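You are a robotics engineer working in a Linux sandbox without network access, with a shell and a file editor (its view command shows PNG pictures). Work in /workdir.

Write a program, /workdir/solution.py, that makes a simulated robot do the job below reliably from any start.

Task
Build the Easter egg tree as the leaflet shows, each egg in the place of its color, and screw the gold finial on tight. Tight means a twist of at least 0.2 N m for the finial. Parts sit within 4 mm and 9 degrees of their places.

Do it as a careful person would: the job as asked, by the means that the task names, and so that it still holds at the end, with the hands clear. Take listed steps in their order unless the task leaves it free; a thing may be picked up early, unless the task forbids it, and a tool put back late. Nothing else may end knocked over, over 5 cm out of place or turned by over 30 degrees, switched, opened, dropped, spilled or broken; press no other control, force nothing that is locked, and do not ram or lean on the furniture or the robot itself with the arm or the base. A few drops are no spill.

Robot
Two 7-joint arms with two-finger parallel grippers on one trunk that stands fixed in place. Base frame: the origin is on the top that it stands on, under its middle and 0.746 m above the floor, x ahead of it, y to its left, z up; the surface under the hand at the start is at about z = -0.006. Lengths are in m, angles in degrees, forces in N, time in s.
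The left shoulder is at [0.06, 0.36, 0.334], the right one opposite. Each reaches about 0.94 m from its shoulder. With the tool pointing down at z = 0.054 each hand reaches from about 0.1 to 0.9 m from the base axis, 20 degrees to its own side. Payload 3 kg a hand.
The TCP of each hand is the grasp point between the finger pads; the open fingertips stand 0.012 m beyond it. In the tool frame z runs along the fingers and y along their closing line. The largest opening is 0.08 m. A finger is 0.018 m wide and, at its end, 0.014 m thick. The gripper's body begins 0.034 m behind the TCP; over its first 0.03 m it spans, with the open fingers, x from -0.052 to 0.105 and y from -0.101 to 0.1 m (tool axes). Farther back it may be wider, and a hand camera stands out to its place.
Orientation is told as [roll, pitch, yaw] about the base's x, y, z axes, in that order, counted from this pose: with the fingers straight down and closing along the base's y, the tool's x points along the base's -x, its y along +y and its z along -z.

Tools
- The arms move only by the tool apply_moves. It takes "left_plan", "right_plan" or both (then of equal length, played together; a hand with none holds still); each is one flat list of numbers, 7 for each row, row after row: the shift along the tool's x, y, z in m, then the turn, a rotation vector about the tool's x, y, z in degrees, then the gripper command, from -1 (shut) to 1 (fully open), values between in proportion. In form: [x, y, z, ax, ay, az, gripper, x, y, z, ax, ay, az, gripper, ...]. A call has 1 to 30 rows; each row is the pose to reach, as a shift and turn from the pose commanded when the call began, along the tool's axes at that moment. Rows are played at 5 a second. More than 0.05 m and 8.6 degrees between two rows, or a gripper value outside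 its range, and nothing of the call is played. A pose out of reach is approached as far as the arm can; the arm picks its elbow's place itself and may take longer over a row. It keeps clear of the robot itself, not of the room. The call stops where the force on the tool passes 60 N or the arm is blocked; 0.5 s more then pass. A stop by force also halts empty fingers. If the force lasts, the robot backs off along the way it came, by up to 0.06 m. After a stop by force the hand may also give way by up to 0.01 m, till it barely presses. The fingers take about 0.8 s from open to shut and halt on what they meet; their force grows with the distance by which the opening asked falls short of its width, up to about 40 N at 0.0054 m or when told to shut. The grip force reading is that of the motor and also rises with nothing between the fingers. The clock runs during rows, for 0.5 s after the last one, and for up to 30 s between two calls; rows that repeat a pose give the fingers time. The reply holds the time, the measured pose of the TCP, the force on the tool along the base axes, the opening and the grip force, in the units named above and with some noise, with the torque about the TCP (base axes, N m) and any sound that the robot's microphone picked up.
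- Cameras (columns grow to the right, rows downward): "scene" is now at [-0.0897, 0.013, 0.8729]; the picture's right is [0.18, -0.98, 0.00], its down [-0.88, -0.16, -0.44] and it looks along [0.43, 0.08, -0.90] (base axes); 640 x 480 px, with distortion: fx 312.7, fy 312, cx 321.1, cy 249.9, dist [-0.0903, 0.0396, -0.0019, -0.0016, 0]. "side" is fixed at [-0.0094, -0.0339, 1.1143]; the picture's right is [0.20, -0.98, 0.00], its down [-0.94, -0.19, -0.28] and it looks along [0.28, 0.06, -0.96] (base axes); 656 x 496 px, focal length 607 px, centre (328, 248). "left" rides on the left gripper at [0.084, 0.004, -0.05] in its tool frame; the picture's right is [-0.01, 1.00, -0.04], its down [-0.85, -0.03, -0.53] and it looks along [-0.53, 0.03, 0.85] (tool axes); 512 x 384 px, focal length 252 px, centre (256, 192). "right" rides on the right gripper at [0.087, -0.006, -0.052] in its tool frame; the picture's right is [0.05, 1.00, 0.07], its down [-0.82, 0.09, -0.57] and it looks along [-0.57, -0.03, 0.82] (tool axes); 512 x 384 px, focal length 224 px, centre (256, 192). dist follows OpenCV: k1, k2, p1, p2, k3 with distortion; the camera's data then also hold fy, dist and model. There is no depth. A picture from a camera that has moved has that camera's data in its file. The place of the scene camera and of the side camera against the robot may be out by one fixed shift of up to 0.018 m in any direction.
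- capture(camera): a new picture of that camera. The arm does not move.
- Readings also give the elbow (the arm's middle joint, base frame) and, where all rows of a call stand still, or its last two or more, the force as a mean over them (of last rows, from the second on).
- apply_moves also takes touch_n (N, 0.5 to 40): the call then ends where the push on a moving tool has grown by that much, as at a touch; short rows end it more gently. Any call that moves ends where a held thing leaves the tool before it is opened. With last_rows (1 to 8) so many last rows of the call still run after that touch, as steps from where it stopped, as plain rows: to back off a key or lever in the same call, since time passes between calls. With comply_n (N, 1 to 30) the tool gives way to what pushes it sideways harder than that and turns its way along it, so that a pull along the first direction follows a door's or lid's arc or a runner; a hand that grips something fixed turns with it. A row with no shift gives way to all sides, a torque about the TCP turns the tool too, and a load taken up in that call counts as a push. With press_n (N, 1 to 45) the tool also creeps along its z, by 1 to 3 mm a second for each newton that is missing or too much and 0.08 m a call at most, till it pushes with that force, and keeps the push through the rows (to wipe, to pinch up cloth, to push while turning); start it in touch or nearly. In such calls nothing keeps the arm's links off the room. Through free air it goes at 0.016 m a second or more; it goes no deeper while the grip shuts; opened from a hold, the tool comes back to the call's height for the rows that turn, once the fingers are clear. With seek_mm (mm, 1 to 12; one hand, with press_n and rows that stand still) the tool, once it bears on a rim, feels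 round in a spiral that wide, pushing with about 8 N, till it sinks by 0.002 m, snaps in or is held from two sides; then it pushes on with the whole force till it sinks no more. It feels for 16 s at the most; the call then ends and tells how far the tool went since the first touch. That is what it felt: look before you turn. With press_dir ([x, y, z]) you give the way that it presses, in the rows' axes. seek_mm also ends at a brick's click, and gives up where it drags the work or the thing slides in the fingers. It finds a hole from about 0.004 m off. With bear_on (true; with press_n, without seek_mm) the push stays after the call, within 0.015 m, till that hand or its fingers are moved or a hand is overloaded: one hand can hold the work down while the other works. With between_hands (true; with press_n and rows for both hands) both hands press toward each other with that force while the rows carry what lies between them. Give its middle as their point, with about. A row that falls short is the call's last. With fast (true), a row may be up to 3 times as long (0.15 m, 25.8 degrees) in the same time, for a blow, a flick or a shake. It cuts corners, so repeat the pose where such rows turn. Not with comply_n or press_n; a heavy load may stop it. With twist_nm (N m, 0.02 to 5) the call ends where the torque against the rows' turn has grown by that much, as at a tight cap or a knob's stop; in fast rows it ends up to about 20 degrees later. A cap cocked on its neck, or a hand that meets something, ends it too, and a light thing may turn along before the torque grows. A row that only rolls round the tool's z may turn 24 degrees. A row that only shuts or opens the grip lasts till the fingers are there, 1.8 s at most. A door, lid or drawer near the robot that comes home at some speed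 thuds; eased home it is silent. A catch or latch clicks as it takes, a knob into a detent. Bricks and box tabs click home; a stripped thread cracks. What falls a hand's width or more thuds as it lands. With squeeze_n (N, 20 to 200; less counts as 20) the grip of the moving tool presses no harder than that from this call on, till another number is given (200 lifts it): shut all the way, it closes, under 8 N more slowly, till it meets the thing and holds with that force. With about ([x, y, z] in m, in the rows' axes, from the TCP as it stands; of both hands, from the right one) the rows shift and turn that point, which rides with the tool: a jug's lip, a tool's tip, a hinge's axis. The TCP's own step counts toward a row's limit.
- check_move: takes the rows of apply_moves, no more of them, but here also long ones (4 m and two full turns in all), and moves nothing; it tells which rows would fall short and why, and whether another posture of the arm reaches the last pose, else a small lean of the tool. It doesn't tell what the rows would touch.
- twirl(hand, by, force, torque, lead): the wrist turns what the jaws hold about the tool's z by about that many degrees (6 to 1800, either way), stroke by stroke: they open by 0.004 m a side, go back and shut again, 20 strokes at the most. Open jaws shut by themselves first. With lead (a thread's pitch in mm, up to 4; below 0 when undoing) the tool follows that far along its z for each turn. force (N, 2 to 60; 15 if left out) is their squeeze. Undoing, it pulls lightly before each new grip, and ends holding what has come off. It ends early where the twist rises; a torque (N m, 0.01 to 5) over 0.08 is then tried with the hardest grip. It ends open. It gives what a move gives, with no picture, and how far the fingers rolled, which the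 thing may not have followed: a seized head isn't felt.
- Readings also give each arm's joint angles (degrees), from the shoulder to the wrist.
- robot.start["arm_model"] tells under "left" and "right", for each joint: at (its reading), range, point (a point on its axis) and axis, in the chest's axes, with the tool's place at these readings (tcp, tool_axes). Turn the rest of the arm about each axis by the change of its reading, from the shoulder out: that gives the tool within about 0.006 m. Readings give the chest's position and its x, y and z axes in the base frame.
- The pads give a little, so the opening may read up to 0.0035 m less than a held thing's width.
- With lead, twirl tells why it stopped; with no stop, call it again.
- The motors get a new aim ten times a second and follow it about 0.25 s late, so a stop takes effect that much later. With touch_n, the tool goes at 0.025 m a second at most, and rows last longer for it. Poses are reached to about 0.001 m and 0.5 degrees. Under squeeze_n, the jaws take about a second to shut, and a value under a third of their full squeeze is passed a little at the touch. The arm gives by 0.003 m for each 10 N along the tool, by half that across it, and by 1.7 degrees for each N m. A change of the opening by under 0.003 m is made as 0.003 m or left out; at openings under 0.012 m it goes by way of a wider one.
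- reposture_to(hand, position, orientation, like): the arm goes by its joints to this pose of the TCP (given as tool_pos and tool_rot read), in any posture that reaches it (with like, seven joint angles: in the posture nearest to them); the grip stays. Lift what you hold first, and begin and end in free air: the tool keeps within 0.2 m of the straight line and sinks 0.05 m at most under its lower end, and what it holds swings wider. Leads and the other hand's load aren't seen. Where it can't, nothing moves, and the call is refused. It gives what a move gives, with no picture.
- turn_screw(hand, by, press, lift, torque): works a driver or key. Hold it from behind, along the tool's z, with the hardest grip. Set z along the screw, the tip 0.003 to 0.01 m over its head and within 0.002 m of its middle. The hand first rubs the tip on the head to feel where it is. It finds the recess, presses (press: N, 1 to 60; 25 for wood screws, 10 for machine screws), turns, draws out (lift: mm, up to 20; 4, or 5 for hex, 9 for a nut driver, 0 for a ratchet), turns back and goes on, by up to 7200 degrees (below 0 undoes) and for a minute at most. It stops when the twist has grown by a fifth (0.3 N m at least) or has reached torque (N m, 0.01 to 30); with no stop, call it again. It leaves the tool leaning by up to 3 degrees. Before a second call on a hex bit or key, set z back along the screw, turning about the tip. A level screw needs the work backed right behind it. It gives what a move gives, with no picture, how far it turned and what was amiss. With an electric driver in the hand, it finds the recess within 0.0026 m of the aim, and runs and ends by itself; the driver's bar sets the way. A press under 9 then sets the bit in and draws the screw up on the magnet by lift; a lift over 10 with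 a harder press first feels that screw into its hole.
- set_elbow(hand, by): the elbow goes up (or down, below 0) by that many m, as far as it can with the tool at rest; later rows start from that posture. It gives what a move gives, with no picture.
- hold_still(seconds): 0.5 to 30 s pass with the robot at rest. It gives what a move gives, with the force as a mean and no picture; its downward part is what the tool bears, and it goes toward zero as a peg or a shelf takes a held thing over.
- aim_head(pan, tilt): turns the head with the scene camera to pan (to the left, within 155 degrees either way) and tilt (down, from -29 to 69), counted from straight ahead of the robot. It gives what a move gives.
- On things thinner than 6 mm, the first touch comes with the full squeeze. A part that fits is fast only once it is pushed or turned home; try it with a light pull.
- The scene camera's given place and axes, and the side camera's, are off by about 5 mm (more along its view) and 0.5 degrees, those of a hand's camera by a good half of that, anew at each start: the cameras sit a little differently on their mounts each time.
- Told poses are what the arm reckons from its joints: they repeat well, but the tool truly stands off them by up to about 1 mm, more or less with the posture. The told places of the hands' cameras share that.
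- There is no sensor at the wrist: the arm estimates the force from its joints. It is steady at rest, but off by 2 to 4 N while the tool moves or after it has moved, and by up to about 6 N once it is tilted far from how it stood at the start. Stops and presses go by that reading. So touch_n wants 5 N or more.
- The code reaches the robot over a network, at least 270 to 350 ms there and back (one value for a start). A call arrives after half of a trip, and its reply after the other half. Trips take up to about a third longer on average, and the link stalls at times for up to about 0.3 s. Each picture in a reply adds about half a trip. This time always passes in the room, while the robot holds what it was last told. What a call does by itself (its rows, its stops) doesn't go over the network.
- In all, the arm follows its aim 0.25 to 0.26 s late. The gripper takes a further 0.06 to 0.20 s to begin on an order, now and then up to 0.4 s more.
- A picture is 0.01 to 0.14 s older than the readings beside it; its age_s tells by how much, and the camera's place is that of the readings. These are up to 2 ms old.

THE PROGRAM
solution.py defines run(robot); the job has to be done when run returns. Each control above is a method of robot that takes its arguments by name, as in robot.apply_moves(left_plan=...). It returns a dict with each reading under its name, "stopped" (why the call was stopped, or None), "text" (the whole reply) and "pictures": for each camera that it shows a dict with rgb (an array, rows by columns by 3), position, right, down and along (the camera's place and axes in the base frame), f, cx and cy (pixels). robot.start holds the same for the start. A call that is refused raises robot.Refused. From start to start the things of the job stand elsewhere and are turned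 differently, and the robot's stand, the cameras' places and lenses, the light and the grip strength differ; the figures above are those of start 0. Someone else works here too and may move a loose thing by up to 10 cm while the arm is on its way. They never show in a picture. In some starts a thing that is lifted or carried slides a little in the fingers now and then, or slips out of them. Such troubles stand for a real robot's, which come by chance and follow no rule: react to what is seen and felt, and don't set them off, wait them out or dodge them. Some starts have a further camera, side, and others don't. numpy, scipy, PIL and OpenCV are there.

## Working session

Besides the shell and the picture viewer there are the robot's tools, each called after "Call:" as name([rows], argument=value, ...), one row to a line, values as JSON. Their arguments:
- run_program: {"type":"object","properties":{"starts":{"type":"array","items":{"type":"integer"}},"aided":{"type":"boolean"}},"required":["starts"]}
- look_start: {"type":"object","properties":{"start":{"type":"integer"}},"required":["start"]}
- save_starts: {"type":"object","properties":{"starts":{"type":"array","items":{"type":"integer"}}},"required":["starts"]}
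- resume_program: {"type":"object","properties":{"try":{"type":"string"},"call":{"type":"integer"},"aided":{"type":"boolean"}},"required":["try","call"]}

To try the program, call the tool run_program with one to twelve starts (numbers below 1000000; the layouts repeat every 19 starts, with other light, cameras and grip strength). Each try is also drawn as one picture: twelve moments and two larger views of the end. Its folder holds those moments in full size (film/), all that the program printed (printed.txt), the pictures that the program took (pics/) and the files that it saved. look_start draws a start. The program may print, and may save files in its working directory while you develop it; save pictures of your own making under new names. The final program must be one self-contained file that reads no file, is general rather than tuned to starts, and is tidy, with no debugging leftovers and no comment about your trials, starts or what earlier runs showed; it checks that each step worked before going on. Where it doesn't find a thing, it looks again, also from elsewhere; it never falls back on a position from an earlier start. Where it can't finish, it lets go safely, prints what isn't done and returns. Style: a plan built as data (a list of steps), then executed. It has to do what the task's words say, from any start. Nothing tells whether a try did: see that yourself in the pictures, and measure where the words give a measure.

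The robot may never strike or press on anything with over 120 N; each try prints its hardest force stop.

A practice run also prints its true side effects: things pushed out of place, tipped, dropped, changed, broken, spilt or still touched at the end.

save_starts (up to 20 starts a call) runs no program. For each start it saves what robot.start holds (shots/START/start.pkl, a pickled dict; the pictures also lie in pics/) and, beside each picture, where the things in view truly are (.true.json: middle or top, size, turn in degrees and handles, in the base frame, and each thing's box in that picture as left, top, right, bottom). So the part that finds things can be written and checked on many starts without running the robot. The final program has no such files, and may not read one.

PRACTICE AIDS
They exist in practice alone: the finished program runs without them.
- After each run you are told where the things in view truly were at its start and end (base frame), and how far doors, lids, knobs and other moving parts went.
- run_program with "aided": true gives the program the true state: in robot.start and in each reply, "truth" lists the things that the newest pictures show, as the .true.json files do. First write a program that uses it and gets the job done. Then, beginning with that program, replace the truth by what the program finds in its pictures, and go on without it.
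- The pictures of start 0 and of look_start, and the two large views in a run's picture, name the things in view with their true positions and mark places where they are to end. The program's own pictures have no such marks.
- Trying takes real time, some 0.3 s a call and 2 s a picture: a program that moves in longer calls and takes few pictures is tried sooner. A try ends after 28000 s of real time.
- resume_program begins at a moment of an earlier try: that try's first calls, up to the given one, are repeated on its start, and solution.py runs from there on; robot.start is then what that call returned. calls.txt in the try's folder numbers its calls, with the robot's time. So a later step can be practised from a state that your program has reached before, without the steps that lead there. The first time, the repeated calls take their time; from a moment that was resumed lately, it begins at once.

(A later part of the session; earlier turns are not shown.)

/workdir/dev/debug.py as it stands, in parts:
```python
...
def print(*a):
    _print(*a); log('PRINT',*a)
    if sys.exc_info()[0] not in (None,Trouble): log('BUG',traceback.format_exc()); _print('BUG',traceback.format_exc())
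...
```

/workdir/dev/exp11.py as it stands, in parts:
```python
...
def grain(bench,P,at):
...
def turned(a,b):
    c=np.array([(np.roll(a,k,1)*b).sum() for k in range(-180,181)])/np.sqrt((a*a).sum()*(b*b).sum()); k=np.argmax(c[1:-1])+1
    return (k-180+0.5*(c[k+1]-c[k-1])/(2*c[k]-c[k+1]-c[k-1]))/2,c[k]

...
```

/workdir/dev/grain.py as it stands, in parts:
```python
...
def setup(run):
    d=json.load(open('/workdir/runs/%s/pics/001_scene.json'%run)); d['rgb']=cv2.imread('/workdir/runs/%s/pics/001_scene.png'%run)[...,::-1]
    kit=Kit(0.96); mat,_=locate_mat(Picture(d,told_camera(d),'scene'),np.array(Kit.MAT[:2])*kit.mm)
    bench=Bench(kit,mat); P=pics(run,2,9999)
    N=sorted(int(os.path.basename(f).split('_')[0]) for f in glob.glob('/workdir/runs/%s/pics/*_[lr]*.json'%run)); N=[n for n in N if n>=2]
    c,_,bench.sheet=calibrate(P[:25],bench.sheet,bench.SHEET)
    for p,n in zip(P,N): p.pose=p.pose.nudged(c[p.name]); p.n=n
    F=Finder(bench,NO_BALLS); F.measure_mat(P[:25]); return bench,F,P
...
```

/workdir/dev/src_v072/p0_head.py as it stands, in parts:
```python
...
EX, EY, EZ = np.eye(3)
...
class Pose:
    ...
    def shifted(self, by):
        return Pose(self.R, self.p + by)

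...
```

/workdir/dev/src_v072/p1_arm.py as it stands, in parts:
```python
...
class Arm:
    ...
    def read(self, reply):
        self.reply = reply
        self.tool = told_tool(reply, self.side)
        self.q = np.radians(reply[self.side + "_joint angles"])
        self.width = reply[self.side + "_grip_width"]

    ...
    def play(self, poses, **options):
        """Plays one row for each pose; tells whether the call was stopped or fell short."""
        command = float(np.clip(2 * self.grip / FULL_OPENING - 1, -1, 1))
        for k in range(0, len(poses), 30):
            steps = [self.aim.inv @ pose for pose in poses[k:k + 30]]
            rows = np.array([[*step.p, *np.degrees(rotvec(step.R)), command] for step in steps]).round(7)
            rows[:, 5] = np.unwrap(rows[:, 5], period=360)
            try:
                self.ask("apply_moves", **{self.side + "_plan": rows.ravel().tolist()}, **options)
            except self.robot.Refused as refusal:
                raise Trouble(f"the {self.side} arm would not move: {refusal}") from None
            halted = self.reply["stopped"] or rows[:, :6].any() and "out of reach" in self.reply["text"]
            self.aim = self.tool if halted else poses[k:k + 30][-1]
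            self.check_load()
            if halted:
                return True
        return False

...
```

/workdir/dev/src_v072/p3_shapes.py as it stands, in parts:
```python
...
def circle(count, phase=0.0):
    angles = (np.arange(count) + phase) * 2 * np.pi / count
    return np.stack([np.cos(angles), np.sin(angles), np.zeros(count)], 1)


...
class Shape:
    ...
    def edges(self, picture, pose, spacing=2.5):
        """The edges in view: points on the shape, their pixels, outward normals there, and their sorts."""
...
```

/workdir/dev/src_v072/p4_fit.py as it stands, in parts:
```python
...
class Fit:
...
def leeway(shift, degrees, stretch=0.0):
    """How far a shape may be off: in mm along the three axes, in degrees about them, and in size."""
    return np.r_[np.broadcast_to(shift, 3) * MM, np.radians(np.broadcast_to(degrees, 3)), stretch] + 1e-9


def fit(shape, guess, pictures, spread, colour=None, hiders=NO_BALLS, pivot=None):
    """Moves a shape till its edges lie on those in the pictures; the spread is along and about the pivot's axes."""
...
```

View /tmp/g.png

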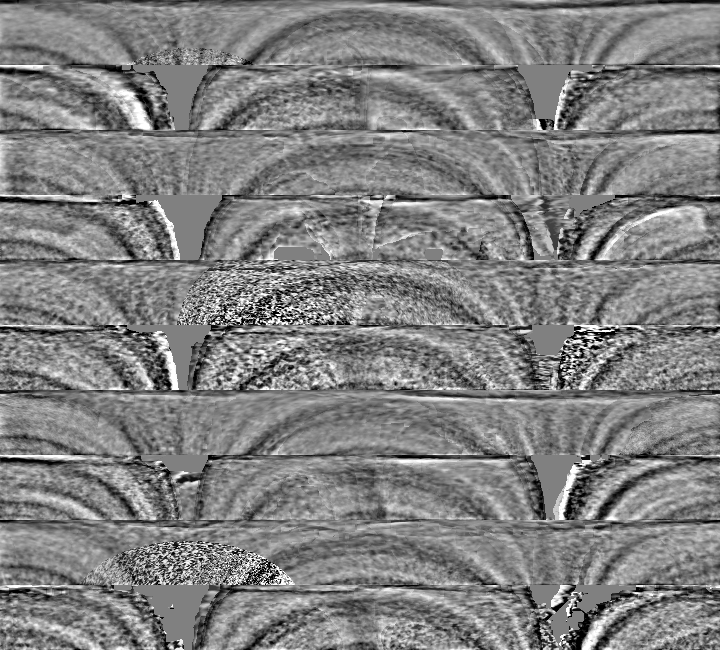

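View /tmp/a.png

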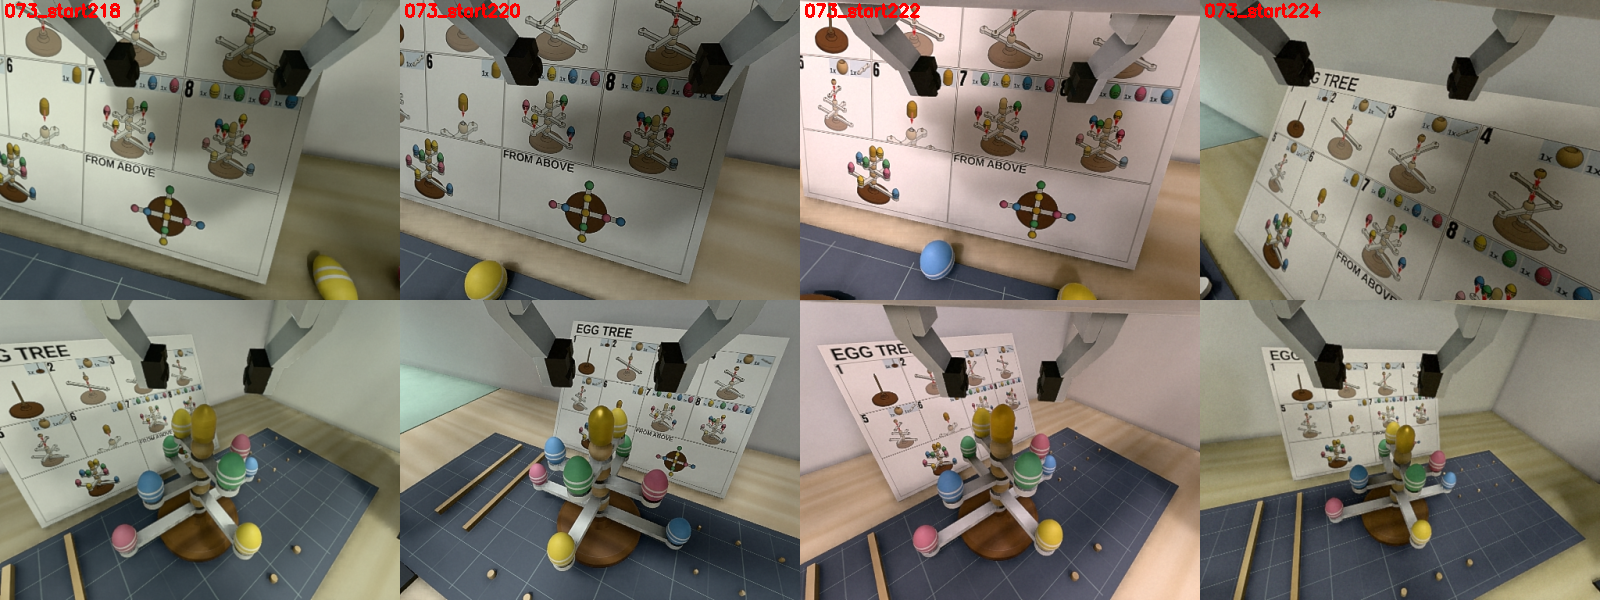

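```bash
cd /workdir && cat dev/x.sh dev/build.sh && cat dev/explib.py && cat dev/exp11.py && cat dev/debug.py && cat dev/spy.py
```

```text
#!/bin/sh
# usage: x.sh SRC STATE 'experiment expression'
dev/build.sh debug >/dev/null; cat dev/exp11.py >> solution.py; printf "SRC='%s'; STATE=%s\nexperiment=%s\n" "$1" "$2" "$3" >> solution.py
#!/bin/sh
cd /workdir
join() { for f in "$@"; do cat $f; done; }
python - "$@" <<'P'
import glob,sys,re
text='\n\n\n'.join(open(f).read().strip('\n') for f in sorted(glob.glob('src/p*.py')))+'\n'
if len(sys.argv)>1:
    text+=open('dev/spy.py').read()+open('dev/debug.py').read()
    if len(sys.argv)>2: text=text.replace('RESUME=None','RESUME=%r'%('/workdir/'+sys.argv[2]))
open('solution.py','w').write(text); compile(text,'solution.py','exec'); print(len(text.split('\n')),'lines')
P
import pickle,time
S=1.04
F=Pose(turn(EZ,2.2),[0.3998,0.0806,0.002])
def room(truth,skip=None):
    leaf=F@Pose(turn(EY,30),[0.151,-0.005,-0.004])
    boxes=[Box((-1,-1,-1),(1,1.5,-0.008),F),Box((-0.203,-0.408,-1),(0.128,0.408,0),F),Box((0.37,-1,0),(1,2,1),F),Box((-1,-1,0),(1,-0.62,1),F),Box((0.14,-1,0.65),(1,2,0.72),F),Box((0.27,-1,0.55),(1,2,0.72),F),Box((0,-0.21,0),(0.01,0.21,0.302),leaf)]
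    balls=[placed(F,chain((0,0,0),(0,0,0.2),0.008)),placed(leaf,chain((0,-.21,0),(0,-.21,.3),0.004,0.015)),placed(leaf,chain((0,.21,0),(0,.21,.3),0.004,0.015)),placed(leaf,chain((0,-.21,.3),(0,.21,.3),0.004,0.015))]
    for t in truth:
        c=np.array(t['centre'])
        if skip is not None and length(c-skip)<0.02: continue
        if 'branch' in t['name']:
            d=level(t['yaw'])*(t['size'][0]/2-0.015); balls.append(chain(c-d,c+d,0.015))
        else: balls.append(chain(c-0.006*EZ,c+0.006*EZ,0.016))
    return Obstacles(boxes,balls)
class Spy:
    def __init__(s,r): s.r=r; s.start=r.start; s.Refused=r.Refused; s.truth=r.start.get('truth'); s.n=0
    def __getattr__(s,name):
        def f(**k):
            s.n+=1
            try: r=getattr(s.r,name)(**k)
            except s.Refused: print('REFUSED',{a:(np.round(b,3).tolist() if not isinstance(b,str) else b) for a,b in k.items()}); raise
            if r.get('truth'): s.truth=r['truth']
            side=k.get('hand') or ('left' if 'left_plan' in k else 'right')
            if 't' in r: print(s.n,r['t'],name[:7],side[0],r[side+'_tool_pos'],r[side+'_tool_rot'],'F',r[side+'_contact_force'],'T',r[side+'_wrist_torque'],'w',r[side+'_grip_width'],np.round(r[side+'_joint angles']).astype(int) if name[0]=='r' else '',[l[:60] for l in r['text'].split('\n') if not l.startswith(('left_','right_','chest','head','t:','left joints','right joints','stops so'))] or '')
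            return r
        return f
def goto(A,*poses):
    r=A.posture_for(list(poses),A.surroundings())
    if r is None: raise Trouble('no posture')
    A.travel(r[1])
def setup(robot):
    robot=Spy(robot)
    for c in SIDES:
        if c not in robot.start['pictures']: robot.start['pictures'].update(robot.capture(camera=c)['pictures'])
    L,R=Arm(robot,'left'),Arm(robot,'right'); L.other,R.other=R,L
    for A in (L,R): A.surroundings=lambda A=A: room(robot.truth,A.held and A.tool(A.held[0]))
    return robot,L,R
def near(robot,p): 
    t=min(robot.truth,key=lambda t:length(np.array(t['centre'])-p)); print('  TRUTH',t['name'],t['centre'],t['yaw'],t['tilt']); return t
def park(A): A.travel(np.radians([0 if A.side=='left' else 8,-30,0,150,0,60,0]))
def polar(bench,at):
    mm=bench.kit.mm; r=np.arange(24,69,0.7); c=circle(720)
    return at+(r[:,None,None]*c+np.interp(r,(16.8,70.9),(34,23.4))[:,None,None]*EZ)*mm
def grain(bench,P,at):
    pts=polar(bench,at); tot=np.zeros(pts.shape[:2]); W=tot.copy()
    for p in P:
        uv=p.project(pts); rgb=p.sample(uv); d=length(pts-p.pose.p); steep=(p.pose.p[2]-pts[...,2])/d
        ok=p.sees(uv)&(rgb[...,2]<0.55*rgb[...,0])&(rgb[...,1]<0.72*rgb[...,0])&(steep>0.45)&(d<0.4)&(rgb[...,0]>25)
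        ok=cv2.erode(cv2.medianBlur(ok.astype(np.uint8),5),np.ones((7,11),np.uint8)).astype(np.float32)
        if ok.sum()<500: continue
        g=np.log(rgb[...,0]+rgb[...,1]+5); blur=lambda x,s:cv2.GaussianBlur(x,(0,0),s*1.6,sigmaY=s)
        h=np.clip(g-blur(g*ok,3)/(blur(ok,3)+1e-6),-0.06,0.06); w=ok*(steep*0.25/d)**2
        tot+=h*w; W+=w
    return tot/(W+0.5)
def turned(a,b):
    c=np.array([(np.roll(a,k,1)*b).sum() for k in range(-180,181)])/np.sqrt((a*a).sum()*(b*b).sum()); k=np.argmax(c[1:-1])+1
    return (k-180+0.5*(c[k+1]-c[k-1])/(2*c[k]-c[k+1]-c[k-1]))/2,c[k]

def run(robot):
    global B,watch
    robot=SPY[0]=Spy(robot); d='/workdir/runs/%s/'%SRC; B=load_state(d+'state_%d.pkl'%STATE); bench=B.bench; P=[]
    class Rb: pass
    for s in pickle.load(open(d+'shots.pkl','rb'))['shots'][1:46]:
        rb=B.eyes.robot=Rb(); rb.capture=lambda camera:{'pictures':{camera:s['data']}}; a=B.arms[SIDES.index(s['cam'])]; a.width=s['width']; P.append(B.eyes.capture(a))
    ref=grain(bench,P,bench.stand.pose.p); del P
    for o in [B,B.eyes,*B.arms]: o.robot=robot
    patch_state(B)
    r=robot.hold_still(seconds=0.5)
    for a in B.arms: a.read(r); a.aim=a.tool; a.grip=0; a.parked=False
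    H,T=sorted(B.arms,key=lambda a:a.tool.p[2]); br=[t for t in bench.having('built') if t.kind=='branch']
    yaws=lambda:np.array([wrap(heading(t.pose.x)-heading(bench.mat.x),90) for t in br])
    before=yaws(); p0=bench.stand.pose.p
    st=[s for s in B.plan if s.action is Builder.screw_on][0]; f=st.parts[0]; f.pose,f.state=B.place(st),'built'
    S=Screwing(T,T.tool.p)
    def watch(*a):
        p=B.eyes.capture(H); U={u['name'].split()[0]:u for u in robot.truth if 'branch' in u['name']}
        at=np.r_[U['longest']['centre'][:2],p0[2]] if 'longest' in U else p0
        with np.errstate(all='ignore'): g=turned(ref,grain(bench,[p],at))
        print('%.0f'%S.turned,*a,'z %.1f'%(T.tool.p[2]*1000),'stand %.1f(%.2f)'%g,[round(wrap(U[n]['yaw']-heading(bench.mat.x),90)) for n in('longest','long','short','shortest') if n in U],_f(at-p0,n=0)[:2])
    experiment(S,T,H)
    T.open_to(0.042); T.move(T.aim.shifted(0.06*EZ))
    if H.grip==0: free(H)
    T.staying=True; H.park(); T.staying=False
    P=B.measure_tree()+B.eyes.round_tree(T,0.03,0.26,55,(45,-45,100))
    a,c=turned(ref,grain(bench,P,bench.stand.pose.p))
    after=yaws(); T.park()
    print('turned',round(S.turned),'stand %.1f (%.2f)'%(a,c),'branches moved',np.round(after-before,1),'rel',np.round(after-before-a,1),_f(bench.stand.pose.p-p0))
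def free(H):
    H.open_to(0.042); H.move(H.aim.shifted(0.002*EZ+0.055*unit(-H.aim.z*(1,1,0.02))))
def spin(S,T,degrees,rate,**k):
    start,before=T.aim,T.q[6]; shares=np.linspace(0,1,int(np.ceil(degrees/rate))+1)[1:]
    stop=T.play([start]*2+[start.turned_about(S.centre,turn(start.z,k*degrees)).shifted(k*degrees*S.LEAD*start.z) for k in shares],**k)
    got=-T.sign*np.degrees(T.q[6]-before); S.turned+=got; T.aim=T.tool; return got
def pressed(S,T,H,press=15,hold=False,rate=20,twist=0.4):
    if not hold: free(H)
    watch()
    for k in range(14):
        got=spin(S,T,T.roll_room(1),rate,press_n=press,bear_on=True,twist_nm=twist); stop=T.reply['stopped']; F=T.reply[T.side+'_contact_force']; tw=S.release(); T.aim=T.tool
        watch('got %.0f'%got,'S' if stop else '','tw %.2f'%tw,F)
        if tw>0.45 or S.turned>7*360: break
        if tw>0.15: rate,twist=6,0.7
        S.grip_again(1,120)
def pulled(S,T,H,press=15,hard=25,hold=False,step=10,most=0.8):
    if not hold: free(H)
    for k in range(9):
        got=spin(S,T,T.roll_room(1),20,press_n=press,twist_nm=0.4); stop=T.reply['stopped']; F=T.reply[T.side+'_contact_force']; z=T.tool.p[2]; tw=S.release(); T.aim=T.tool
        S.grip_again(1,170)
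        if stop: break
    watch('got %.0f'%got,F,z)
    for k in range(2):
        idle=T.twist(); spin(S,T,0.01,20,press_n=hard,bear_on=True); print('idle %.2f pressed %.2f'%(idle,T.twist()))
        for j in range(14):
            got=spin(S,T,step,5,press_n=hard,bear_on=True); watch('tw %.2f'%(T.twist()-idle),T.reply[T.side+'_contact_force'],T.reply['stopped'] or '')
            if T.twist()-idle>most: break
        print('release %.2f'%S.release()); T.aim=T.tool; watch()
        S.grip_again(1,170)

def real(S,T,H):
    old=S.release; out=[]
    def rel():
        F=T.reply[T.side+'_contact_force']; z=T.tool.p[2]; t=old(); out.append('%.0f:%.2f/%.0fN/%.0f'%(S.turned,t,F[2],z*1000)); return t
    S.release=rel; print(S.tighten()); print(*out)
def true_yaws(T):
    R=SPY[0]; R.capture(camera=T.side); U={u['name'].split()[0]:u['yaw'] for u in R.truth}
    return np.array([U.get(n,np.nan) for n in('finial','tree','longest','long','short','shortest')])
def seen(S,T,H):
    R=SPY[0]; R.aim_head(pan=150,tilt=-20); R.capture(camera='scene'); R.capture(camera=H.side); y0=true_yaws(T); print(y0,len(R.truth))
    old=S.release; last=[y0[0],0]
    def rel():
        F=T.reply[T.side+'_contact_force']; t=old(); y=true_yaws(T); d=S.turned-last[1]
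        print('%.0f: %.2f %.0fN lost %.0f'%(S.turned,t,F[2],wrap(d+y[0]-last[0])),*['%.0f'%v for v in wrap(y-y0)[1:]]); last[:]=y[0],S.turned; return t
    S.release=rel; print(S.tighten()); R.aim_head(pan=0,tilt=62)
def fine(S,T,H):
    R=SPY[0]; R.aim_head(pan=150,tilt=-20); R.capture(camera='scene'); R.capture(camera=H.side); y0=true_yaws(T)
    def beads(): return np.array([u['yaw'] for u in sorted((u for u in R.truth if 'bead' in u['name']),key=lambda u:u['centre'][2])])
    def show(tag):
        y=true_yaws(T); U={u['name'].split()[0]:u for u in R.truth}
        print(tag,*['%.0f'%v for v in wrap(y-y0)],beads(),_f(U['longest']['centre'],n=0),_f(U['shortest']['centre'],n=0),[U[n]['tilt'] for n in('tree','longest','long')],H.reply[H.side+'_contact_force'])
    S.stroke(T.roll_room(1)); S.pull(); show('first'); S.poise(); show('poise'); T.roll(S.centre,-T.roll_room(-1)); show('back'); T.shut(200); show('shut'); S.poise(S.GIVE); show('push')
    for k in range(5): S.stroke(50); show('roll')
    S.release(); show('open'); raise SystemExit
def fence(S,T,H,w=0.008):
    H.open_to(H.width+w); seen(S,T,H); free(H)
def curve(S,T,H,upto=2150,grip=True):
    R=SPY[0]; R.aim_head(pan=150,tilt=-20); R.capture(camera='scene'); R.capture(camera=H.side); y0=true_yaws(T); H.open_to(H.width+0.008)
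    def show(): y=wrap(true_yaws(T)-y0); print('at %.0f lost %.0f'%(S.turned,wrap(S.turned+y[0])),y[1:])
    while S.turned<upto-1:
        S.stroke(min(T.roll_room(1),upto-S.turned)); S.release(); S.grip_again(1,260); S.poise(S.GIVE)
    show()
    if grip: H.shut(30)
    for part in range(3):
        out=[]
        for k in range(16):
            S.stroke(8); out.append('%.2f'%T.twist()+('!' if 'crack' in T.reply['text'] else ''))
        print(*out,'| %.2f'%S.release()); show(); S.grip_again(1,260); S.poise(S.GIVE)
    out=[]
    for k in range(3): S.stroke(-3); out.append('%.2f'%T.twist())
    print('back',*out); S.release(); show(); R.aim_head(pan=0,tilt=62); free(H)
def seen(S,T,H):
    R=SPY[0]; R.aim_head(pan=150,tilt=-20); R.capture(camera='scene'); R.capture(camera=H.side); y0=true_yaws(T); print(y0,len(R.truth))
    def at(n): return np.array([u['centre'][:2] for u in R.truth if u['name'].startswith(n)][0])
    p0=at('tree'); old=S.release; last=[y0[0],0]
    def rel():
        F=T.reply[T.side+'_contact_force']; d0=T.tool.p[:2]-p0; t=old(); y=true_yaws(T); d=S.turned-last[1]
        print('%.0f: %.2f %.0fN'%(S.turned,t,F[2]),*['%.0f'%v for v in wrap(y-y0)[1:]],'|',*['%.0f'%v for v in np.r_[at('tree')-p0,d0]*1000]); last[:]=y[0],S.turned; return t
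    S.release=rel; print(S.tighten(0.042)); R.aim_head(pan=0,tilt=62); raise SystemExit
def watched(S,T,H):
    old=S.release; p0=np.array(S.centre); watch()
    def rel():
        F=T.reply[T.side+'_contact_force']; d0=T.tool.p[:2]-p0[:2]; t=old(); watch('%.2f %.0fN'%(t,F[2]),_f(d0)); return t
    S.release=rel; print(S.tighten(0.042))
def steps(S,T,H,shut_at=12,n=24,first=150):
    R=SPY[0]; R.aim_head(pan=150,tilt=-20); R.capture(camera='scene'); H.grip=0.042
    def show(*a):
        R.capture(camera=T.side); U={u['name'].split()[0]:u for u in R.truth}
        watch(*a,[U[k]['yaw'] for k in('finial','tree') if k in U],[round(u['yaw']) for u in sorted((u for u in R.truth if 'bead' in u['name']),key=lambda u:u['centre'][2])])
    S.poise(S.GIVE); show(); S.stroke(first); show('%.2f'%T.twist())
    for k in range(n):
        S.stroke(6); show('%.2f'%T.twist(),round(T.reply[T.side+'_contact_force'][2]))
        if k%4==3:
            print('release %.2f'%S.release())
            if k==shut_at-1: H.shut(30); show('shut')
            S.grip_again(1,30); S.poise(S.GIVE)
    R.aim_head(pan=0,tilt=62)

# ---- development wrapper
import builtins,traceback
_run=run; _print=builtins.print; SPY=[None]; BUILD=[None]
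import sys
def print(*a):
    _print(*a); log('PRINT',*a)
    if sys.exc_info()[0] not in (None,Trouble): log('BUG',traceback.format_exc()); _print('BUG',traceback.format_exc())
def _f(v,k=1000,n=1): return np.round(np.asarray(v)*k,n).tolist()
def true_of(t):
    if t.pose is None or not SPY[0].truth: return ''
    c=t.pose((0,0,(t.shape.top-t.shape.foot)/2)); U=[u for u in SPY[0].truth if t.kind in u['name'] and (t.kind in('bead','stand') or u['name'].split()[0]==t.name.split()[0])]
    if not U: return ''
    u=min(U,key=lambda u:length(c-u['centre'])); return 'ERR %s tilt %.0f/%s'%(_f(c-u['centre']),angle_between(t.pose.z,EZ),u['tilt'])+(' yaw %.1f/%s'%(heading(t.pose.x),u['yaw']) if t.kind=='branch' else '')
def hook(cls,name,after,before=None):
    old=getattr(cls,name)
    def new(s,*a,**k):
        t0=time.time(); b=before and before(s,*a,**k); r=old(s,*a,**k); after(s,a,k,r,time.time()-t0,b); return r
    setattr(cls,name,new)
def state(B):
    tag=SPY[0].n
    keep=[(o,o.robot) for o in [B,B.eyes,*B.arms]]
    for o,_ in keep: o.robot=None
    import types
    class P(pickle.Pickler):
        def persistent_id(s,o):
            if isinstance(o,(type,types.FunctionType)) and getattr(o,'__module__',None)==Builder.__module__: return o.__qualname__
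    try: P(open('state_%d.pkl'%tag,'wb')).dump(B)
    except Exception as e: log('no state',e)
    for o,r in keep: o.robot=r
def load_state(path):
    class U(pickle.Unpickler):
        def persistent_load(s,n): return None if "<" in n else eval(n,globals())
    return U(open(path,'rb')).load()
def _step(s,step):
    BUILD[0]=s; SPY[0].tag=step.text; log('==== STEP',step.text,'call',SPY[0].n); state(s)
hook(Builder,'attempt',lambda s,a,k,r,t,b:log('==== done' if r else '==== FAILED',a[0].text,'%.0fs'%t,true_of(a[0].thing) if a[0].thing else ''),_step)
hook(Builder,'prepare',lambda s,a,k,r,t,b:[log('scale',s.bench.kit.scale,'stand',_f(s.bench.stand.pose.p),heading(s.bench.mat.x),'%.0fs'%t)]+[log('  ',x.name,x.state,x.pose and _f(x.pose.p),true_of(x)) for x in s.bench.things])
hook(Finder,'fit',lambda s,a,k,r,t,b:(len(a)<4 or r.support>0.3) and len(a[1]) and log('    fit',a[0].name,'sup %.2f n %d'%(r.support,r.count),'d',_f(r.pose.p-b.p),'%.1f'%r.pose.angle_to(b)),lambda s,*a,**k:a[3] if len(a)>3 else a[0].pose)
hook(Finder,'in_hand',lambda s,a,k,r,t,b:log('    in hand',r,'sup %.2f/%.2f'%(LAST[0].support,max(f.support for f in LAST[1:])),'d',_f((a[0].pose.p-b.p)@a[2].R),_f(rotvec(a[0].pose.R@b.R.T)@a[2].R,57.3),true_of(a[0]),'%.1fs'%t),lambda s,*a:LAST.clear() or a[0].pose)
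hook(Finder,'find_lost',lambda s,a,k,r,t,b:log('  find_lost',r,'%.1fs'%t,[(x.name,x.state,x.pose and _f(x.pose.p),true_of(x)) for x in b][:3]),lambda s,*a:s.bench.having('lost'))
hook(Planner,'to_take',lambda s,a,k,r,t,b:log('  to_take',a[0].name,'ghost' if len(a)>2 else '',r and (round(float(r[0]),2),r[1].arm.side,_f(r[1].path[-1].p),'tilt %.0f'%np.degrees(np.arcsin(r[1].path[-1].x[2]))),'%.1fs'%t))
hook(Handler,'approach',lambda s,a,k,r,t,b:log('  seat',_f(r[1].p),'goal',_f(a[0].pose.p)))
hook(Builder,'sits',lambda s,a,k,r,t,b:log('  sits',a[0].thing.name,r))
LAST=[None]; _fit=fit
def fit(*a,**k):
    LAST.append(_fit(*a,**k)); del LAST[:-60]; return LAST[-1]
def patch_state(B):
    for a in B.arms: a.trail=getattr(a,'trail',[]); a.failures=getattr(a,"failures",[]); a.bite=getattr(a,"bite",a.width); a.hand=Hand(a.told_mount,a.side); a.linkage.owners=np.concatenate([np.full(len(balls), link) for link, balls in a.linkage.bulk])
Builder.TRIES=9
ASKEW=False
if ASKEW:
    _op=Builder.over_post
    def _over(s,step,height):
        import dataclasses,random
        if step.action is Builder.thread_branch:
            a=random.choice((-1,1))*random.uniform(4,8); log('ASKEW',a); step=dataclasses.replace(step,seat=step.seat@Pose(turn(EZ,a)))
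        return _op(s,step,height)
    Builder.over_post=_over
RESUME=None
def run(robot):
    robot=SPY[0]=Spy(robot); t0=time.time()
    try:
        if RESUME:
            B=load_state(RESUME); robot.n=int(RESUME.split('_')[-1][:-4])
            for o in [B,B.eyes,*B.arms]: o.robot=robot
            patch_state(B)
            B.plan,full=[s for s in B.plan],B.plan
            for step in full:
                if not step.done and not B.attempt(step) and step.vital: break
            B.finish()
        else: _run(robot)
        B=BUILD[0]
        if B and robot.truth:
            robot.capture(camera='scene')
            for s in B.plan:
                if s.thing: log('FINAL',s.text,s.thing.state,true_of(s.thing))
    except Exception: log(traceback.format_exc()); raise
    finally:
        pickle.dump(dict(start=robot.start,shots=robot.shots),open('shots.pkl','wb')); import resource; print('wall %.0f robot %.0f calls %d rss %d'%(time.time()-t0,robot.wall,robot.n,resource.getrusage(0).ru_maxrss/1000))

import pickle,time
LOGF=open('log.txt','w',buffering=1)
def log(*a): LOGF.write(' '.join(map(str,a))+'\n')
class Spy:
    def __init__(s,r): s.r=r; s.start=r.start; s.Refused=r.Refused; s.truth=r.start.get('truth') or []; s.n=0; s.shots=[]; s.last=r.start; s.tag=''; s.wall=0
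    def __getattr__(s,name):
        def f(**k):
            t0=time.time()
            try: r=getattr(s.r,name)(**k)
            except s.Refused as e: log('REFUSED',name,e,{a:(np.round(b,3).tolist() if not isinstance(b,str) else b) for a,b in k.items()}); raise
            s.wall+=time.time()-t0; s.n+=1
            if r.get('truth'): s.truth=r['truth']
            side=k.get('hand') or ('left' if 'left_plan' in k else 'right')
            if name=='reposture_to' and r['stopped']: log('WANTED',np.round(k['like']))
            if name=='capture':
                c=k['camera']; s.shots.append(dict(tag=s.tag,n=s.n,cam=c,data=r['pictures'][c],width=s.last.get(c+'_grip_width'),truth=r.get('truth'))); log(s.n,'capture',c,'#%d'%(len(s.shots)-1))
            elif 't' in r:
                s.last=r
                log(s.n,r['t'],name[:5],side[0],r[side+'_tool_pos'],r[side+'_tool_rot'],'F',r[side+'_contact_force'],r[side+'_wrist_torque'][2],'w',r[side+'_grip_width'],np.round(r[side+'_joint angles']).astype(int).tolist() if name[0]=='r' else '',['touch' if 'changed by as much' in l else l[:150] for l in r['text'].split('\n') if not l.startswith(('left_','right_','chest','head','t:','left joints','right joints','stops so'))] or '')
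            else: log(s.n,name,r['text'][:200])
            return r
        return f
```

```bash
cd /workdir && cat runs/072_start215/printed.txt; grep -n "twist_nm" runs/072_start215/calls.txt | cut -c1-150 | head -40; wc -l runs/072_start215/calls.txt; cat dev/grain.py dev/g3.py
```

```text
The finial takes 0.70 N m after 6.6 turns.
The tree is built and its finial is tight.
906 runs/072_start215/calls.txt
from dev.meas import *
def setup(run):
    d=json.load(open('/workdir/runs/%s/pics/001_scene.json'%run)); d['rgb']=cv2.imread('/workdir/runs/%s/pics/001_scene.png'%run)[...,::-1]
    kit=Kit(0.96); mat,_=locate_mat(Picture(d,told_camera(d),'scene'),np.array(Kit.MAT[:2])*kit.mm)
    bench=Bench(kit,mat); P=pics(run,2,9999)
    N=sorted(int(os.path.basename(f).split('_')[0]) for f in glob.glob('/workdir/runs/%s/pics/*_[lr]*.json'%run)); N=[n for n in N if n>=2]
    c,_,bench.sheet=calibrate(P[:25],bench.sheet,bench.SHEET)
    for p,n in zip(P,N): p.pose=p.pose.nudged(c[p.name]); p.n=n
    F=Finder(bench,NO_BALLS); F.measure_mat(P[:25]); return bench,F,P
def top(bench,p,at):
    mm=bench.kit.mm; pts=lattice(Pose(bench.mat.R,at),(-0.14,-0.14),(0.14,0.14),0.0009); r=length(pts-at)/mm
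    pts[...,2]+=np.interp(r,(16.8,70.9),(34,23.4))*mm
    return p.sample(p.project(pts))[::-1,::-1]
if __name__=='__main__':
    run=sys.argv[1]; bench,F,P=setup(run); at=bench.stand.pose.p; end=np.r_[np.array(END[run][8])*MM,at[2]]
    print(at,end)
    for p in P[25:]:
        a,b=(F.fit(bench.stand,[p],leeway(0.7,0),Pose(bench.mat.R,x)) for x in (at,end))
        if max(a.count,b.count)>60: print(p.n,p.name[0],'%.2f/%.2f'%(a.support,b.support),end='; ')
"""stand's turn (wood grain) per phase of a debug run, and the branches' yaws against the mat"""
from dev.st import *
exec(open('dev/exp10.py').read().split('def run(')[0])
def states(run): return sorted(int(f.split('_')[-1][:-4]) for f in glob.glob('runs/%s/state_*.pkl'%run))
def fine_yaws(T,mat):
    out=[]
    for n in('longest','long','short','shortest'):
        b=T.get(n+' branch')
        out.append(wrap(b['yaw']-mat,90) if b and b['centre'][2]>0.045 else np.nan)
    return np.array(out)
if __name__=='__main__':
  for run in sys.argv[1:]:
    S=[s for s in shots(run) if s['cam']!='scene']; N=states(run); B=load_state('%s/state_%d.pkl'%(run,N[0])); bench=B.bench; mat=heading(bench.mat.x)
    tags=list(dict.fromkeys(s['tag'] for s in S))
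    def at(n): return load_state('%s/state_%d.pkl'%(run,min([k for k in N if k>=n]or[N[-1]]))).bench.stand.pose.p
    def G(ss): return grain(bench,[shot(B,s) for s in ss],at(ss[-1]['n']))
    sv=[s for s in S if s['tag']=='']; ref=G(sv)
    out=['L/R %.1f(%.2f)'%turned(G([s for s in sv if s['cam']=='left']),G([s for s in sv if s['cam']=='right']))]
    groups=[('t1',[s for s in S if 'longest' in s['tag'] and 'egg' not in s['tag']]),('t2',[s for s in S if 'long b' in s['tag'] and 'egg' not in s['tag']]),
      ('t34',[s for s in S if 'short' in s['tag'] and 'egg' not in s['tag']]),('fin',[s for s in S if 'screw' in s['tag']][:-3]),('after',[s for s in S if 'screw' in s['tag']][-3:]),
      ('eggs',[s for s in S if 'egg' in s['tag']]),('end',[s for s in S if 'look' in s['tag']])]
    for name,ss in groups:
        if ss:
            with np.errstate(all='ignore'): out.append(name+' %.1f(%.2f)'%turned(ref,G(ss)))
    print(run,' '.join(out),flush=True)
```

```bash
cd /workdir && head -c 600 runs/072_start215/calls.txt; echo; awk 'NR>330 && NR<640' runs/072_start215/calls.txt | cut -c1-60 | tr '\n' ';' | sed 's/apply_moves/m/g; s/reposture_to/R/g; s/capture/C/g' | cut -c1-7000; cat dev/exp10.py | sed -n '/^def run/,$p'; cat dev/st.py
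```

```text
1 0.2 s capture
2 2.5 s reposture_to
3 4.0 s reposture_to
4 6.4 s reposture_to
5 6.8 s capture
6 9.2 s reposture_to
7 9.5 s capture
8 11.5 s reposture_to
9 11.8 s capture
10 14.0 s reposture_to
11 14.4 s capture
12 17.2 s reposture_to
13 17.7 s capture
14 20.7 s reposture_to
15 21.1 s capture
16 24.2 s reposture_to
17 24.6 s capture
18 26.7 s reposture_to
19 29.4 s reposture_to
20 32.3 s reposture_to
21 32.6 s capture
22 35.3 s reposture_to
23 35.7 s capture
24 37.8 s reposture_to
25 38.2 s capture
26 40.4 s reposture_to
27 42.5 s reposture_to
28 42.9 s capture
29 46.0 s reposture_to
30 46.3 s
331 596.0 s C;332 599.2 s m;333 600.7 s m;334 601.1 s C;335 602.3 s m;336 604.2 s m;337 606.1 s m;338 608.2 s R;339 611.0 s R;340 613.9 s R;341 614.2 s C;342 615.8 s m;343 616.1 s C;344 618.4 s m;345 619.4 s m;346 620.4 s m;347 623.4 s m;348 624.5 s m;349 624.9 s C;350 626.9 s m;351 628.9 s m;352 629.2 s C;353 631.6 s R;354 633.6 s R;355 634.0 s C;356 636.9 s R;357 637.2 s C;358 639.6 s R;359 641.9 s R;360 642.3 s C;361 645.0 s m;362 648.1 s R;363 649.8 s R;364 650.1 s C;365 653.4 s m;366 654.8 s m;367 656.6 s m;368 657.7 s m;369 659.0 s m;370 660.9 s m;371 662.6 s R;372 664.2 s R;373 665.9 s R;374 667.6 s R;375 667.9 s C;376 670.9 s R;377 671.2 s C;378 673.6 s R;379 675.9 s R;380 676.3 s C;381 684.7 s m;382 687.6 s R;383 690.4 s R;384 693.3 s R;385 696.2 s R;386 696.6 s C;387 700.0 s m;388 701.5 s m;389 701.9 s C;390 703.1 s m;391 704.2 s m;392 705.9 s m;393 707.9 s m;394 710.1 s R;395 712.0 s R;396 714.0 s R;397 716.0 s R;398 718.1 s R;399 718.5 s C;400 720.5 s m;401 721.6 s m;402 722.6 s m;403 725.4 s m;404 726.8 s m;405 728.0 s m;406 730.0 s m;407 730.4 s C;408 732.3 s m;409 734.0 s R;410 736.6 s R;411 738.9 s R;412 740.6 s R;413 742.5 s R;414 742.8 s C;415 746.1 s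 m;416 747.5 s m;417 747.9 s C;418 749.1 s m;419 750.2 s m;420 752.1 s m;421 753.9 s m;422 756.9 s R;423 759.4 s R;424 759.7 s C;425 761.3 s m;426 761.7 s C;427 763.9 s m;428 765.7 s m;429 767.3 s m;430 767.7 s C;431 769.5 s m;432 771.3 s R;433 773.0 s R;434 775.1 s R;435 775.5 s C;436 778.9 s m;437 780.4 s m;438 781.4 s m;439 782.5 s m;440 784.6 s m;441 785.8 s m;442 789.3 s m;443 790.5 s m;444 791.6 s m;445 792.7 s m;446 793.8 s m;447 794.8 s m;448 796.5 s m;449 798.0 s m;450 801.7 s m;451 803.0 s m;452 804.2 s m;453 807.7 s m;454 808.8 s m;455 809.8 s m;456 810.8 s m;457 812.0 s m;458 813.8 s m;459 815.1 s m;460 818.7 s m;461 820.2 s m;462 821.5 s m;463 825.7 s m;464 826.8 s m;465 827.8 s m;466 828.9 s m;467 829.9 s m;468 831.6 s m;469 832.8 s m;470 836.5 s m;471 838.0 s m;472 839.2 s m;473 843.4 s m;474 844.5 s m;475 845.5 s m;476 846.6 s m;477 847.6 s m;478 849.5 s m;479 850.8 s m;480 854.4 s m;481 855.7 s m;482 856.9 s m;483 860.8 s m;484 861.8 s m;485 862.9 s m;486 864.0 s m;487 865.0 s m;488 866.7 s m;489 868.0 s m;490 871.6 s m;491 872.9 s m;492 874.3 s m;493 877.9 s m;494 878.9 s m;495 880.0 s m;496 881.0 s m;497 882.0 s m;498 883.8 s m;499 885.3 s m;500 888.9 s m;501 890.5 s m;502 892.0 s m;503 897.9 s m;504 898.9 s m;505 899.9 s m;506 901.0 s m;507 902.1 s m;508 903.8 s m;509 905.3 s m;510 908.9 s m;511 910.2 s m;512 911.7 s m;513 915.5 s m;514 916.5 s m;515 917.6 s m;516 918.6 s m;517 919.7 s m;518 920.7 s m;519 922.4 s m;520 923.8 s m;521 927.5 s m;522 928.8 s m;523 930.2 s m;524 933.4 s m;525 934.6 s m;526 935.7 s m;527 936.8 s m;528 937.8 s m;529 938.9 s m;530 940.5 s m;531 942.0 s m;532 943.2 s m;533 944.7 s m;534 945.7 s m;535 946.7 s m;536 947.8 s m;537 948.8 s m;538 950.5 s m;539 951.9 s m;540 953.8 s m;541 955.2 s m;542 956.7 s m;543 957.8 s m;544 958.9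 s m;545 960.0 s m;546 961.6 s m;547 963.1 s m;548 964.4 s m;549 965.8 s m;550 966.8 s m;551 967.9 s m;552 968.9 s m;553 970.5 s m;554 972.0 s m;555 973.3 s m;556 974.7 s m;557 975.8 s m;558 976.8 s m;559 977.9 s m;560 978.9 s m;561 980.8 s m;562 982.3 s m;563 983.9 s m;564 985.4 s m;565 986.4 s m;566 988.1 s m;567 989.6 s m;568 991.1 s m;569 992.5 s m;570 993.6 s m;571 994.7 s m;572 995.8 s m;573 996.8 s m;574 999.1 s m;575 1000.6 s m;576 1004.1 s m;577 1005.6 s m;578 1007.0 s m;579 1008.1 s m;580 1010.0 s m;581 1011.5 s m;582 1012.7 s m;583 1014.1 s m;584 1015.2 s m;585 1016.9 s m;586 1018.3 s m;587 1019.6 s m;588 1021.4 s m;589 1023.0 s m;590 1024.9 s m;591 1027.1 s R;592 1029.2 s R;593 1033.2 s R;594 1033.6 s C;595 1036.0 s R;596 1036.3 s C;597 1039.8 s R;598 1040.2 s C;599 1045.7 s m;600 1048.8 s R;601 1051.5 s R;602 1053.3 s R;603 1054.9 s R;604 1055.2 s C;605 1058.5 s m;606 1059.9 s m;607 1060.3 s C;608 1062.5 s m;609 1064.4 s m;610 1066.2 s R;611 1067.9 s R;612 1069.7 s R;613 1071.3 s R;614 1073.1 s R;615 1074.5 s R;616 1075.9 s R;617 1076.2 s C;618 1077.8 s m;619 1078.2 s C;620 1080.3 s m;621 1081.4 s m;622 1082.5 s m;623 1085.1 s m;624 1086.6 s m;625 1087.0 s C;626 1088.7 s m;627 1090.6 s m;628 1090.9 s C;629 1094.5 s m;630 1097.1 s R;631 1098.9 s R;632 1101.3 s R;633 1103.6 s R;634 1104.0 s C;635 1107.3 s m;636 1108.8 s m;637 1109.1 s C;638 1110.3 s m;639 1111.4 s m;
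def run(robot):
    robot=SPY[0]=Spy(robot); d='/workdir/runs/%s/'%SRC; B=load_state(d+'state_%d.pkl'%STATE); bench=B.bench; P=[]
    class Rb: pass
    for s in pickle.load(open(d+'shots.pkl','rb'))['shots'][1:46]:
        rb=B.eyes.robot=Rb(); rb.capture=lambda camera:{'pictures':{camera:s['data']}}; a=B.arms[SIDES.index(s['cam'])]; a.width=s['width']; P.append(B.eyes.capture(a))
    ref=grain(bench,P,bench.stand.pose.p); del P
    for o in [B,B.eyes,*B.arms]: o.robot=robot
    r=robot.hold_still(seconds=0.5)
    for a in B.arms: a.read(r); a.aim=a.tool; a.grip=0; a.parked=False
    H,T=sorted(B.arms,key=lambda a:a.tool.p[2]); br=[t for t in bench.having('built') if t.kind=='branch']
    before=[wrap(heading(t.pose.x)-heading(bench.mat.x),90) for t in br]; p0=bench.stand.pose.p
    st=[s for s in B.plan if s.action is Builder.screw_on][0]; f=st.parts[0]; f.pose,f.state=B.place(st),'built'
    S=Screwing(T,T.tool.p); S.turned=0
    experiment(S,T,H)
    T.open_to(0.042); T.move(T.aim.shifted(0.06*EZ)); H.open_to(0.032); H.move(H.aim.shifted(0.002*EZ+0.055*unit(-H.aim.z*(1,1,0.02))))
    T.staying=True; H.park(); T.staying=False
    P=B.measure_tree()+B.eyes.round_tree(T,0.03,0.26,55,(45,-45,100))
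    a,c=turned(ref,grain(bench,P,bench.stand.pose.p)); a3=turned(ref,grain(bench,P[:3],bench.stand.pose.p))
    after=[wrap(heading(t.pose.x)-heading(bench.mat.x),90) for t in br]
    print('turned',round(S.turned),'stand %.1f (%.2f)'%(a,c),np.round(a3,2),'branches moved',np.round(np.subtract(after,before),1),'rel',np.round(np.subtract(after,before)-a,1),_f(bench.stand.pose.p-p0))
def spin(S,T,degrees,rate,twist):
    start,before=T.aim,T.q[6]; shares=np.linspace(0,1,int(np.ceil(degrees/rate))+1)[1:]
    stop=T.play([start.turned_about(S.centre,turn(start.z,k*degrees)).shifted(k*degrees*S.LEAD*start.z) for k in shares],twist_nm=twist)
    got=-T.sign*np.degrees(T.q[6]-before) if stop else degrees; S.turned+=got; return got
def none(S,T,H): pass
def medium(S,T,H,rate=8,twist=0.75):
    for k in range(3):
        got=spin(S,T,T.roll_room(1),rate,twist); tw=S.release(); print('stroke',round(got),'twist %.2f'%tw)
        if tw>0.7: break
        S.grip_again(1,120)
"""load a saved Builder state offline"""
import pickle,time,glob,sys,os
for f in sorted(glob.glob('/workdir/src/p*.py')): exec(compile(open(f).read(),f,'exec'))
np.set_printoptions(suppress=True,linewidth=200,precision=3)
def load_state(path):
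    class U(pickle.Unpickler):
        def persistent_load(s,n): return None if "<" in n else eval(n,globals())
    B=U(open('/workdir/runs/'+path,'rb')).load()
    for a in B.arms: a.failures=getattr(a,"failures",[]); a.bite=getattr(a,"bite",a.width)
    return B
def shots(run): return pickle.load(open('/workdir/runs/%s/shots.pkl'%run,'rb'))['shots']
class Rb: pass
def shot(B,s):
    rb=Rb(); B.eyes.robot=rb; rb.capture=lambda camera:{'pictures':{camera:s['data']}}
    a=B.arms[SIDES.index(s['cam'])]; a.width=s['width']; p=B.eyes.capture(a); p.truth=s['truth']; p.tool=a.tool; return p
```

```bash
cd /workdir && cat > dev/g4.py <<'E'
"""stand's turn (wood grain) over windows of calls of an unaided run"""
from dev.grain import *
exec(open('dev/exp11.py').read().split('def run(')[0])
run=sys.argv[1]; edges=list(map(int,sys.argv[2:]))
bench,F,P=setup(run); at=bench.stand.pose.p
ref=grain(bench,[p for p in P if p.n<edges[0]],at)
for lo,hi in zip(edges,edges[1:]):
    Q=[p for p in P if lo<=p.n<hi]
    if not Q: continue
    f=max((F.fit(bench.stand,Q[-12:],leeway((3,3,0.3),0),bench.stand.pose.shifted(s)) for s in (0*EX,*0.005*circle(4))),key=Fit.evidence)
    with np.errstate(all='ignore'): print(lo,hi,len(Q),'stand %.1f (%.2f)'%turned(ref,grain(bench,Q,f.pose.p)),(f.pose.p-at)*1000,'%.2f'%f.support,flush=True)
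E
timeout 550 python -m dev.g4 072_start215 70 130 190 250 310 361 381 436 600 700 800 999
```

```text
70 130 12 stand -0.0 (0.35) [0.043 0.082 0.518] 0.60
130 190 13 stand 0.6 (0.50) [-0.031  0.158  0.024] 0.49
190 250 15 stand 0.1 (0.35) [ 1.553  0.087 -0.235] 0.42
250 310 14 stand 0.7 (0.38) [ 0.967 -0.177 -0.019] 0.44
310 361 12 stand 1.3 (0.19) [ 1.062 -1.021  0.415] 0.35
361 381 3 stand 1.8 (0.06) [ 0.671 -1.255  0.016] 0.32
381 436 13 stand 0.9 (0.36) [ 1.248 -0.451  0.06 ] 0.32
436 600 8 stand 0.6 (0.26) [1.272 0.382 0.259] 0.33
600 700 13 stand -12.7 (0.28) [ 4.096 -0.831  0.338] 0.33
700 800 25 stand -13.7 (0.25) [ 2.892 -0.349  0.453] 0.30
800 999 29 stand -14.1 (0.31) [2.893 0.244 0.335] 0.23
```

```bash
cd /workdir && ls runs | awk -F_ '$1>=53' | tr '\n' ' '; echo; for r in $(ls runs | awk -F_ '$1>=60 && $1<=71'); do echo "== $r $(wc -l < runs/$r/printed.txt)"; done | tr '\n' ' '; echo; grep -l "^back" runs/*/printed.txt
```

```text
054_start16 054_start18 055_start18 056_start76 057_start76 058_start76 059_start76 060_start82 061_start82 062_start82 063_start82 064_start82 065_start10 065_start16 065_start18 065_start36 066_start18 067_start18 068_start18 069_start14 069_start28 070_start28 071_start28 072_start209 072_start211 072_start213 072_start214 072_start215 072_start216 073_start218 073_start220 073_start222 073_start224 
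== 060_start82 4 == 061_start82 20 == 062_start82 12 == 063_start82 15 == 064_start82 23 == 065_start10 5 == 065_start16 4 == 065_start18 5 == 065_start36 3 == 066_start18 15 == 067_start18 21 == 068_start18 20 == 069_start14 3 == 069_start28 7 == 070_start28 34 == 071_start28 21 
runs/062_start82/printed.txt
runs/064_start82/printed.txt
```

```bash
cd /workdir && grep -n "def roll\b" -A22 src/p1_arm.py; grep -n "def twist" -A6 src/p1_arm.py; grep -n "def play" -A32 src/p1_arm.py; grep -n "def roll_room" -A8 src/p1_arm.py; grep -n "def shut" -A14 src/p1_arm.py; grep -n "def open_to" -A10 src/p1_arm.py
```

```text
471:    def roll(self, centre, degrees, advance=0.0, **options):
472-        """Rolls the tool about its own direction through a centre; gives the degrees that it has rolled."""
473-        start, before = self.aim, self.q[6]
474-        shares = np.linspace(0, 1, int(np.ceil(abs(degrees) / 20)) + 1)[1:]
475-        poses = [start.turned_about(centre, turn(start.z, share * degrees)).shifted(share * advance * start.z)
476-                 for share in shares]
477-        return -self.sign * np.degrees(self.q[6] - before) if self.play(poses, **options) else degrees
478-
479-    def twist(self):
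480-        """The torque against a clockwise roll."""
481-        return -self.tool.z @ self.reply[self.side + "_wrist_torque"]
482-
483-
484-def fixed_parts(arms):
485-    return np.vstack([TRUNK] + [arm.linkage.column for arm in arms])
486-
487-
488-class Route:
489-    """Finds postures to pass through, by straight moves of the joints, from an arm's present posture to a goal."""
490-
491-    WANTED = np.array([0.03, 0.022, 0.022, 0.018])  # clearances of the arm, the hand's body, the fingers and the load
492-    CHECKS = np.array([28, 28, 24, 24, 10, 12, 7])  # for each radian of each joint
493-
479:    def twist(self):
480-        """The torque against a clockwise roll."""
481-        return -self.tool.z @ self.reply[self.side + "_wrist_torque"]
482-
483-
484-def fixed_parts(arms):
485-    return np.vstack([TRUNK] + [arm.linkage.column for arm in arms])
408:    def play(self, poses, **options):
409-        """Plays one row for each pose; tells whether the call was stopped or fell short."""
410-        command = float(np.clip(2 * self.grip / FULL_OPENING - 1, -1, 1))
411-        for k in range(0, len(poses), 30):
412-            steps = [self.aim.inv @ pose for pose in poses[k:k + 30]]
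413-            rows = np.array([[*step.p, *np.degrees(rotvec(step.R)), command] for step in steps]).round(7)
414-            rows[:, 5] = np.unwrap(rows[:, 5], period=360)
415-            try:
416-                self.ask("apply_moves", **{self.side + "_plan": rows.ravel().tolist()}, **options)
417-            except self.robot.Refused as refusal:
418-                raise Trouble(f"the {self.side} arm would not move: {refusal}") from None
419-            halted = self.reply["stopped"] or rows[:, :6].any() and "out of reach" in self.reply["text"]
420-            self.aim = self.tool if halted else poses[k:k + 30][-1]
421-            self.check_load()
422-            if halted:
423-                return True
424-        return False
425-
426-    def check_load(self):
427-        if len(self.load) and "left the tool" in self.reply["text"]:
428-            self.width = self.robot.hold_still(seconds=1)[self.side + "_grip_width"]
429-        if len(self.load) and self.width < self.bite / 3:
430-            self.load, self.aim = NO_BALLS, self.tool
431-            raise Trouble(f"the part has left the {self.side} hand")
432-
433-    def move(self, *poses, step=0.03):
434-        """Straight moves of the tool through free air."""
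435-        self.play(densify([self.aim, *poses], step)[1:])
436-        self.arrive(poses[-1])
437-
438-    def trim(self, pose):
439-        """Makes up for what the tool is still short of a pose, unless something is in its way."""
440-        for _ in range(2):
466:    def roll_room(self, sense):
467-        """By how many degrees the wrist can still roll clockwise (1) or back (-1)."""
468-        limit = self.linkage.high[6] if sense != self.sign else self.linkage.low[6]
469-        return max(np.degrees(abs(limit - self.q[6])) - 35, 1)
470-
471-    def roll(self, centre, degrees, advance=0.0, **options):
472-        """Rolls the tool about its own direction through a centre; gives the degrees that it has rolled."""
473-        start, before = self.aim, self.q[6]
474-        shares = np.linspace(0, 1, int(np.ceil(abs(degrees) / 20)) + 1)[1:]
461:    def shut(self, squeeze):
462-        self.grip = 0.0
463-        self.play([self.aim], squeeze_n=squeeze)
464-        self.bite = self.width
465-
466-    def roll_room(self, sense):
467-        """By how many degrees the wrist can still roll clockwise (1) or back (-1)."""
468-        limit = self.linkage.high[6] if sense != self.sign else self.linkage.low[6]
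469-        return max(np.degrees(abs(limit - self.q[6])) - 35, 1)
470-
471-    def roll(self, centre, degrees, advance=0.0, **options):
472-        """Rolls the tool about its own direction through a centre; gives the degrees that it has rolled."""
473-        start, before = self.aim, self.q[6]
474-        shares = np.linspace(0, 1, int(np.ceil(abs(degrees) / 20)) + 1)[1:]
475-        poses = [start.turned_about(centre, turn(start.z, share * degrees)).shifted(share * advance * start.z)
457:    def open_to(self, width):
458-        self.grip = width
459-        self.play([self.aim])
460-
461-    def shut(self, squeeze):
462-        self.grip = 0.0
463-        self.play([self.aim], squeeze_n=squeeze)
464-        self.bite = self.width
465-
466-    def roll_room(self, sense):
467-        """By how many degrees the wrist can still roll clockwise (1) or back (-1)."""
```

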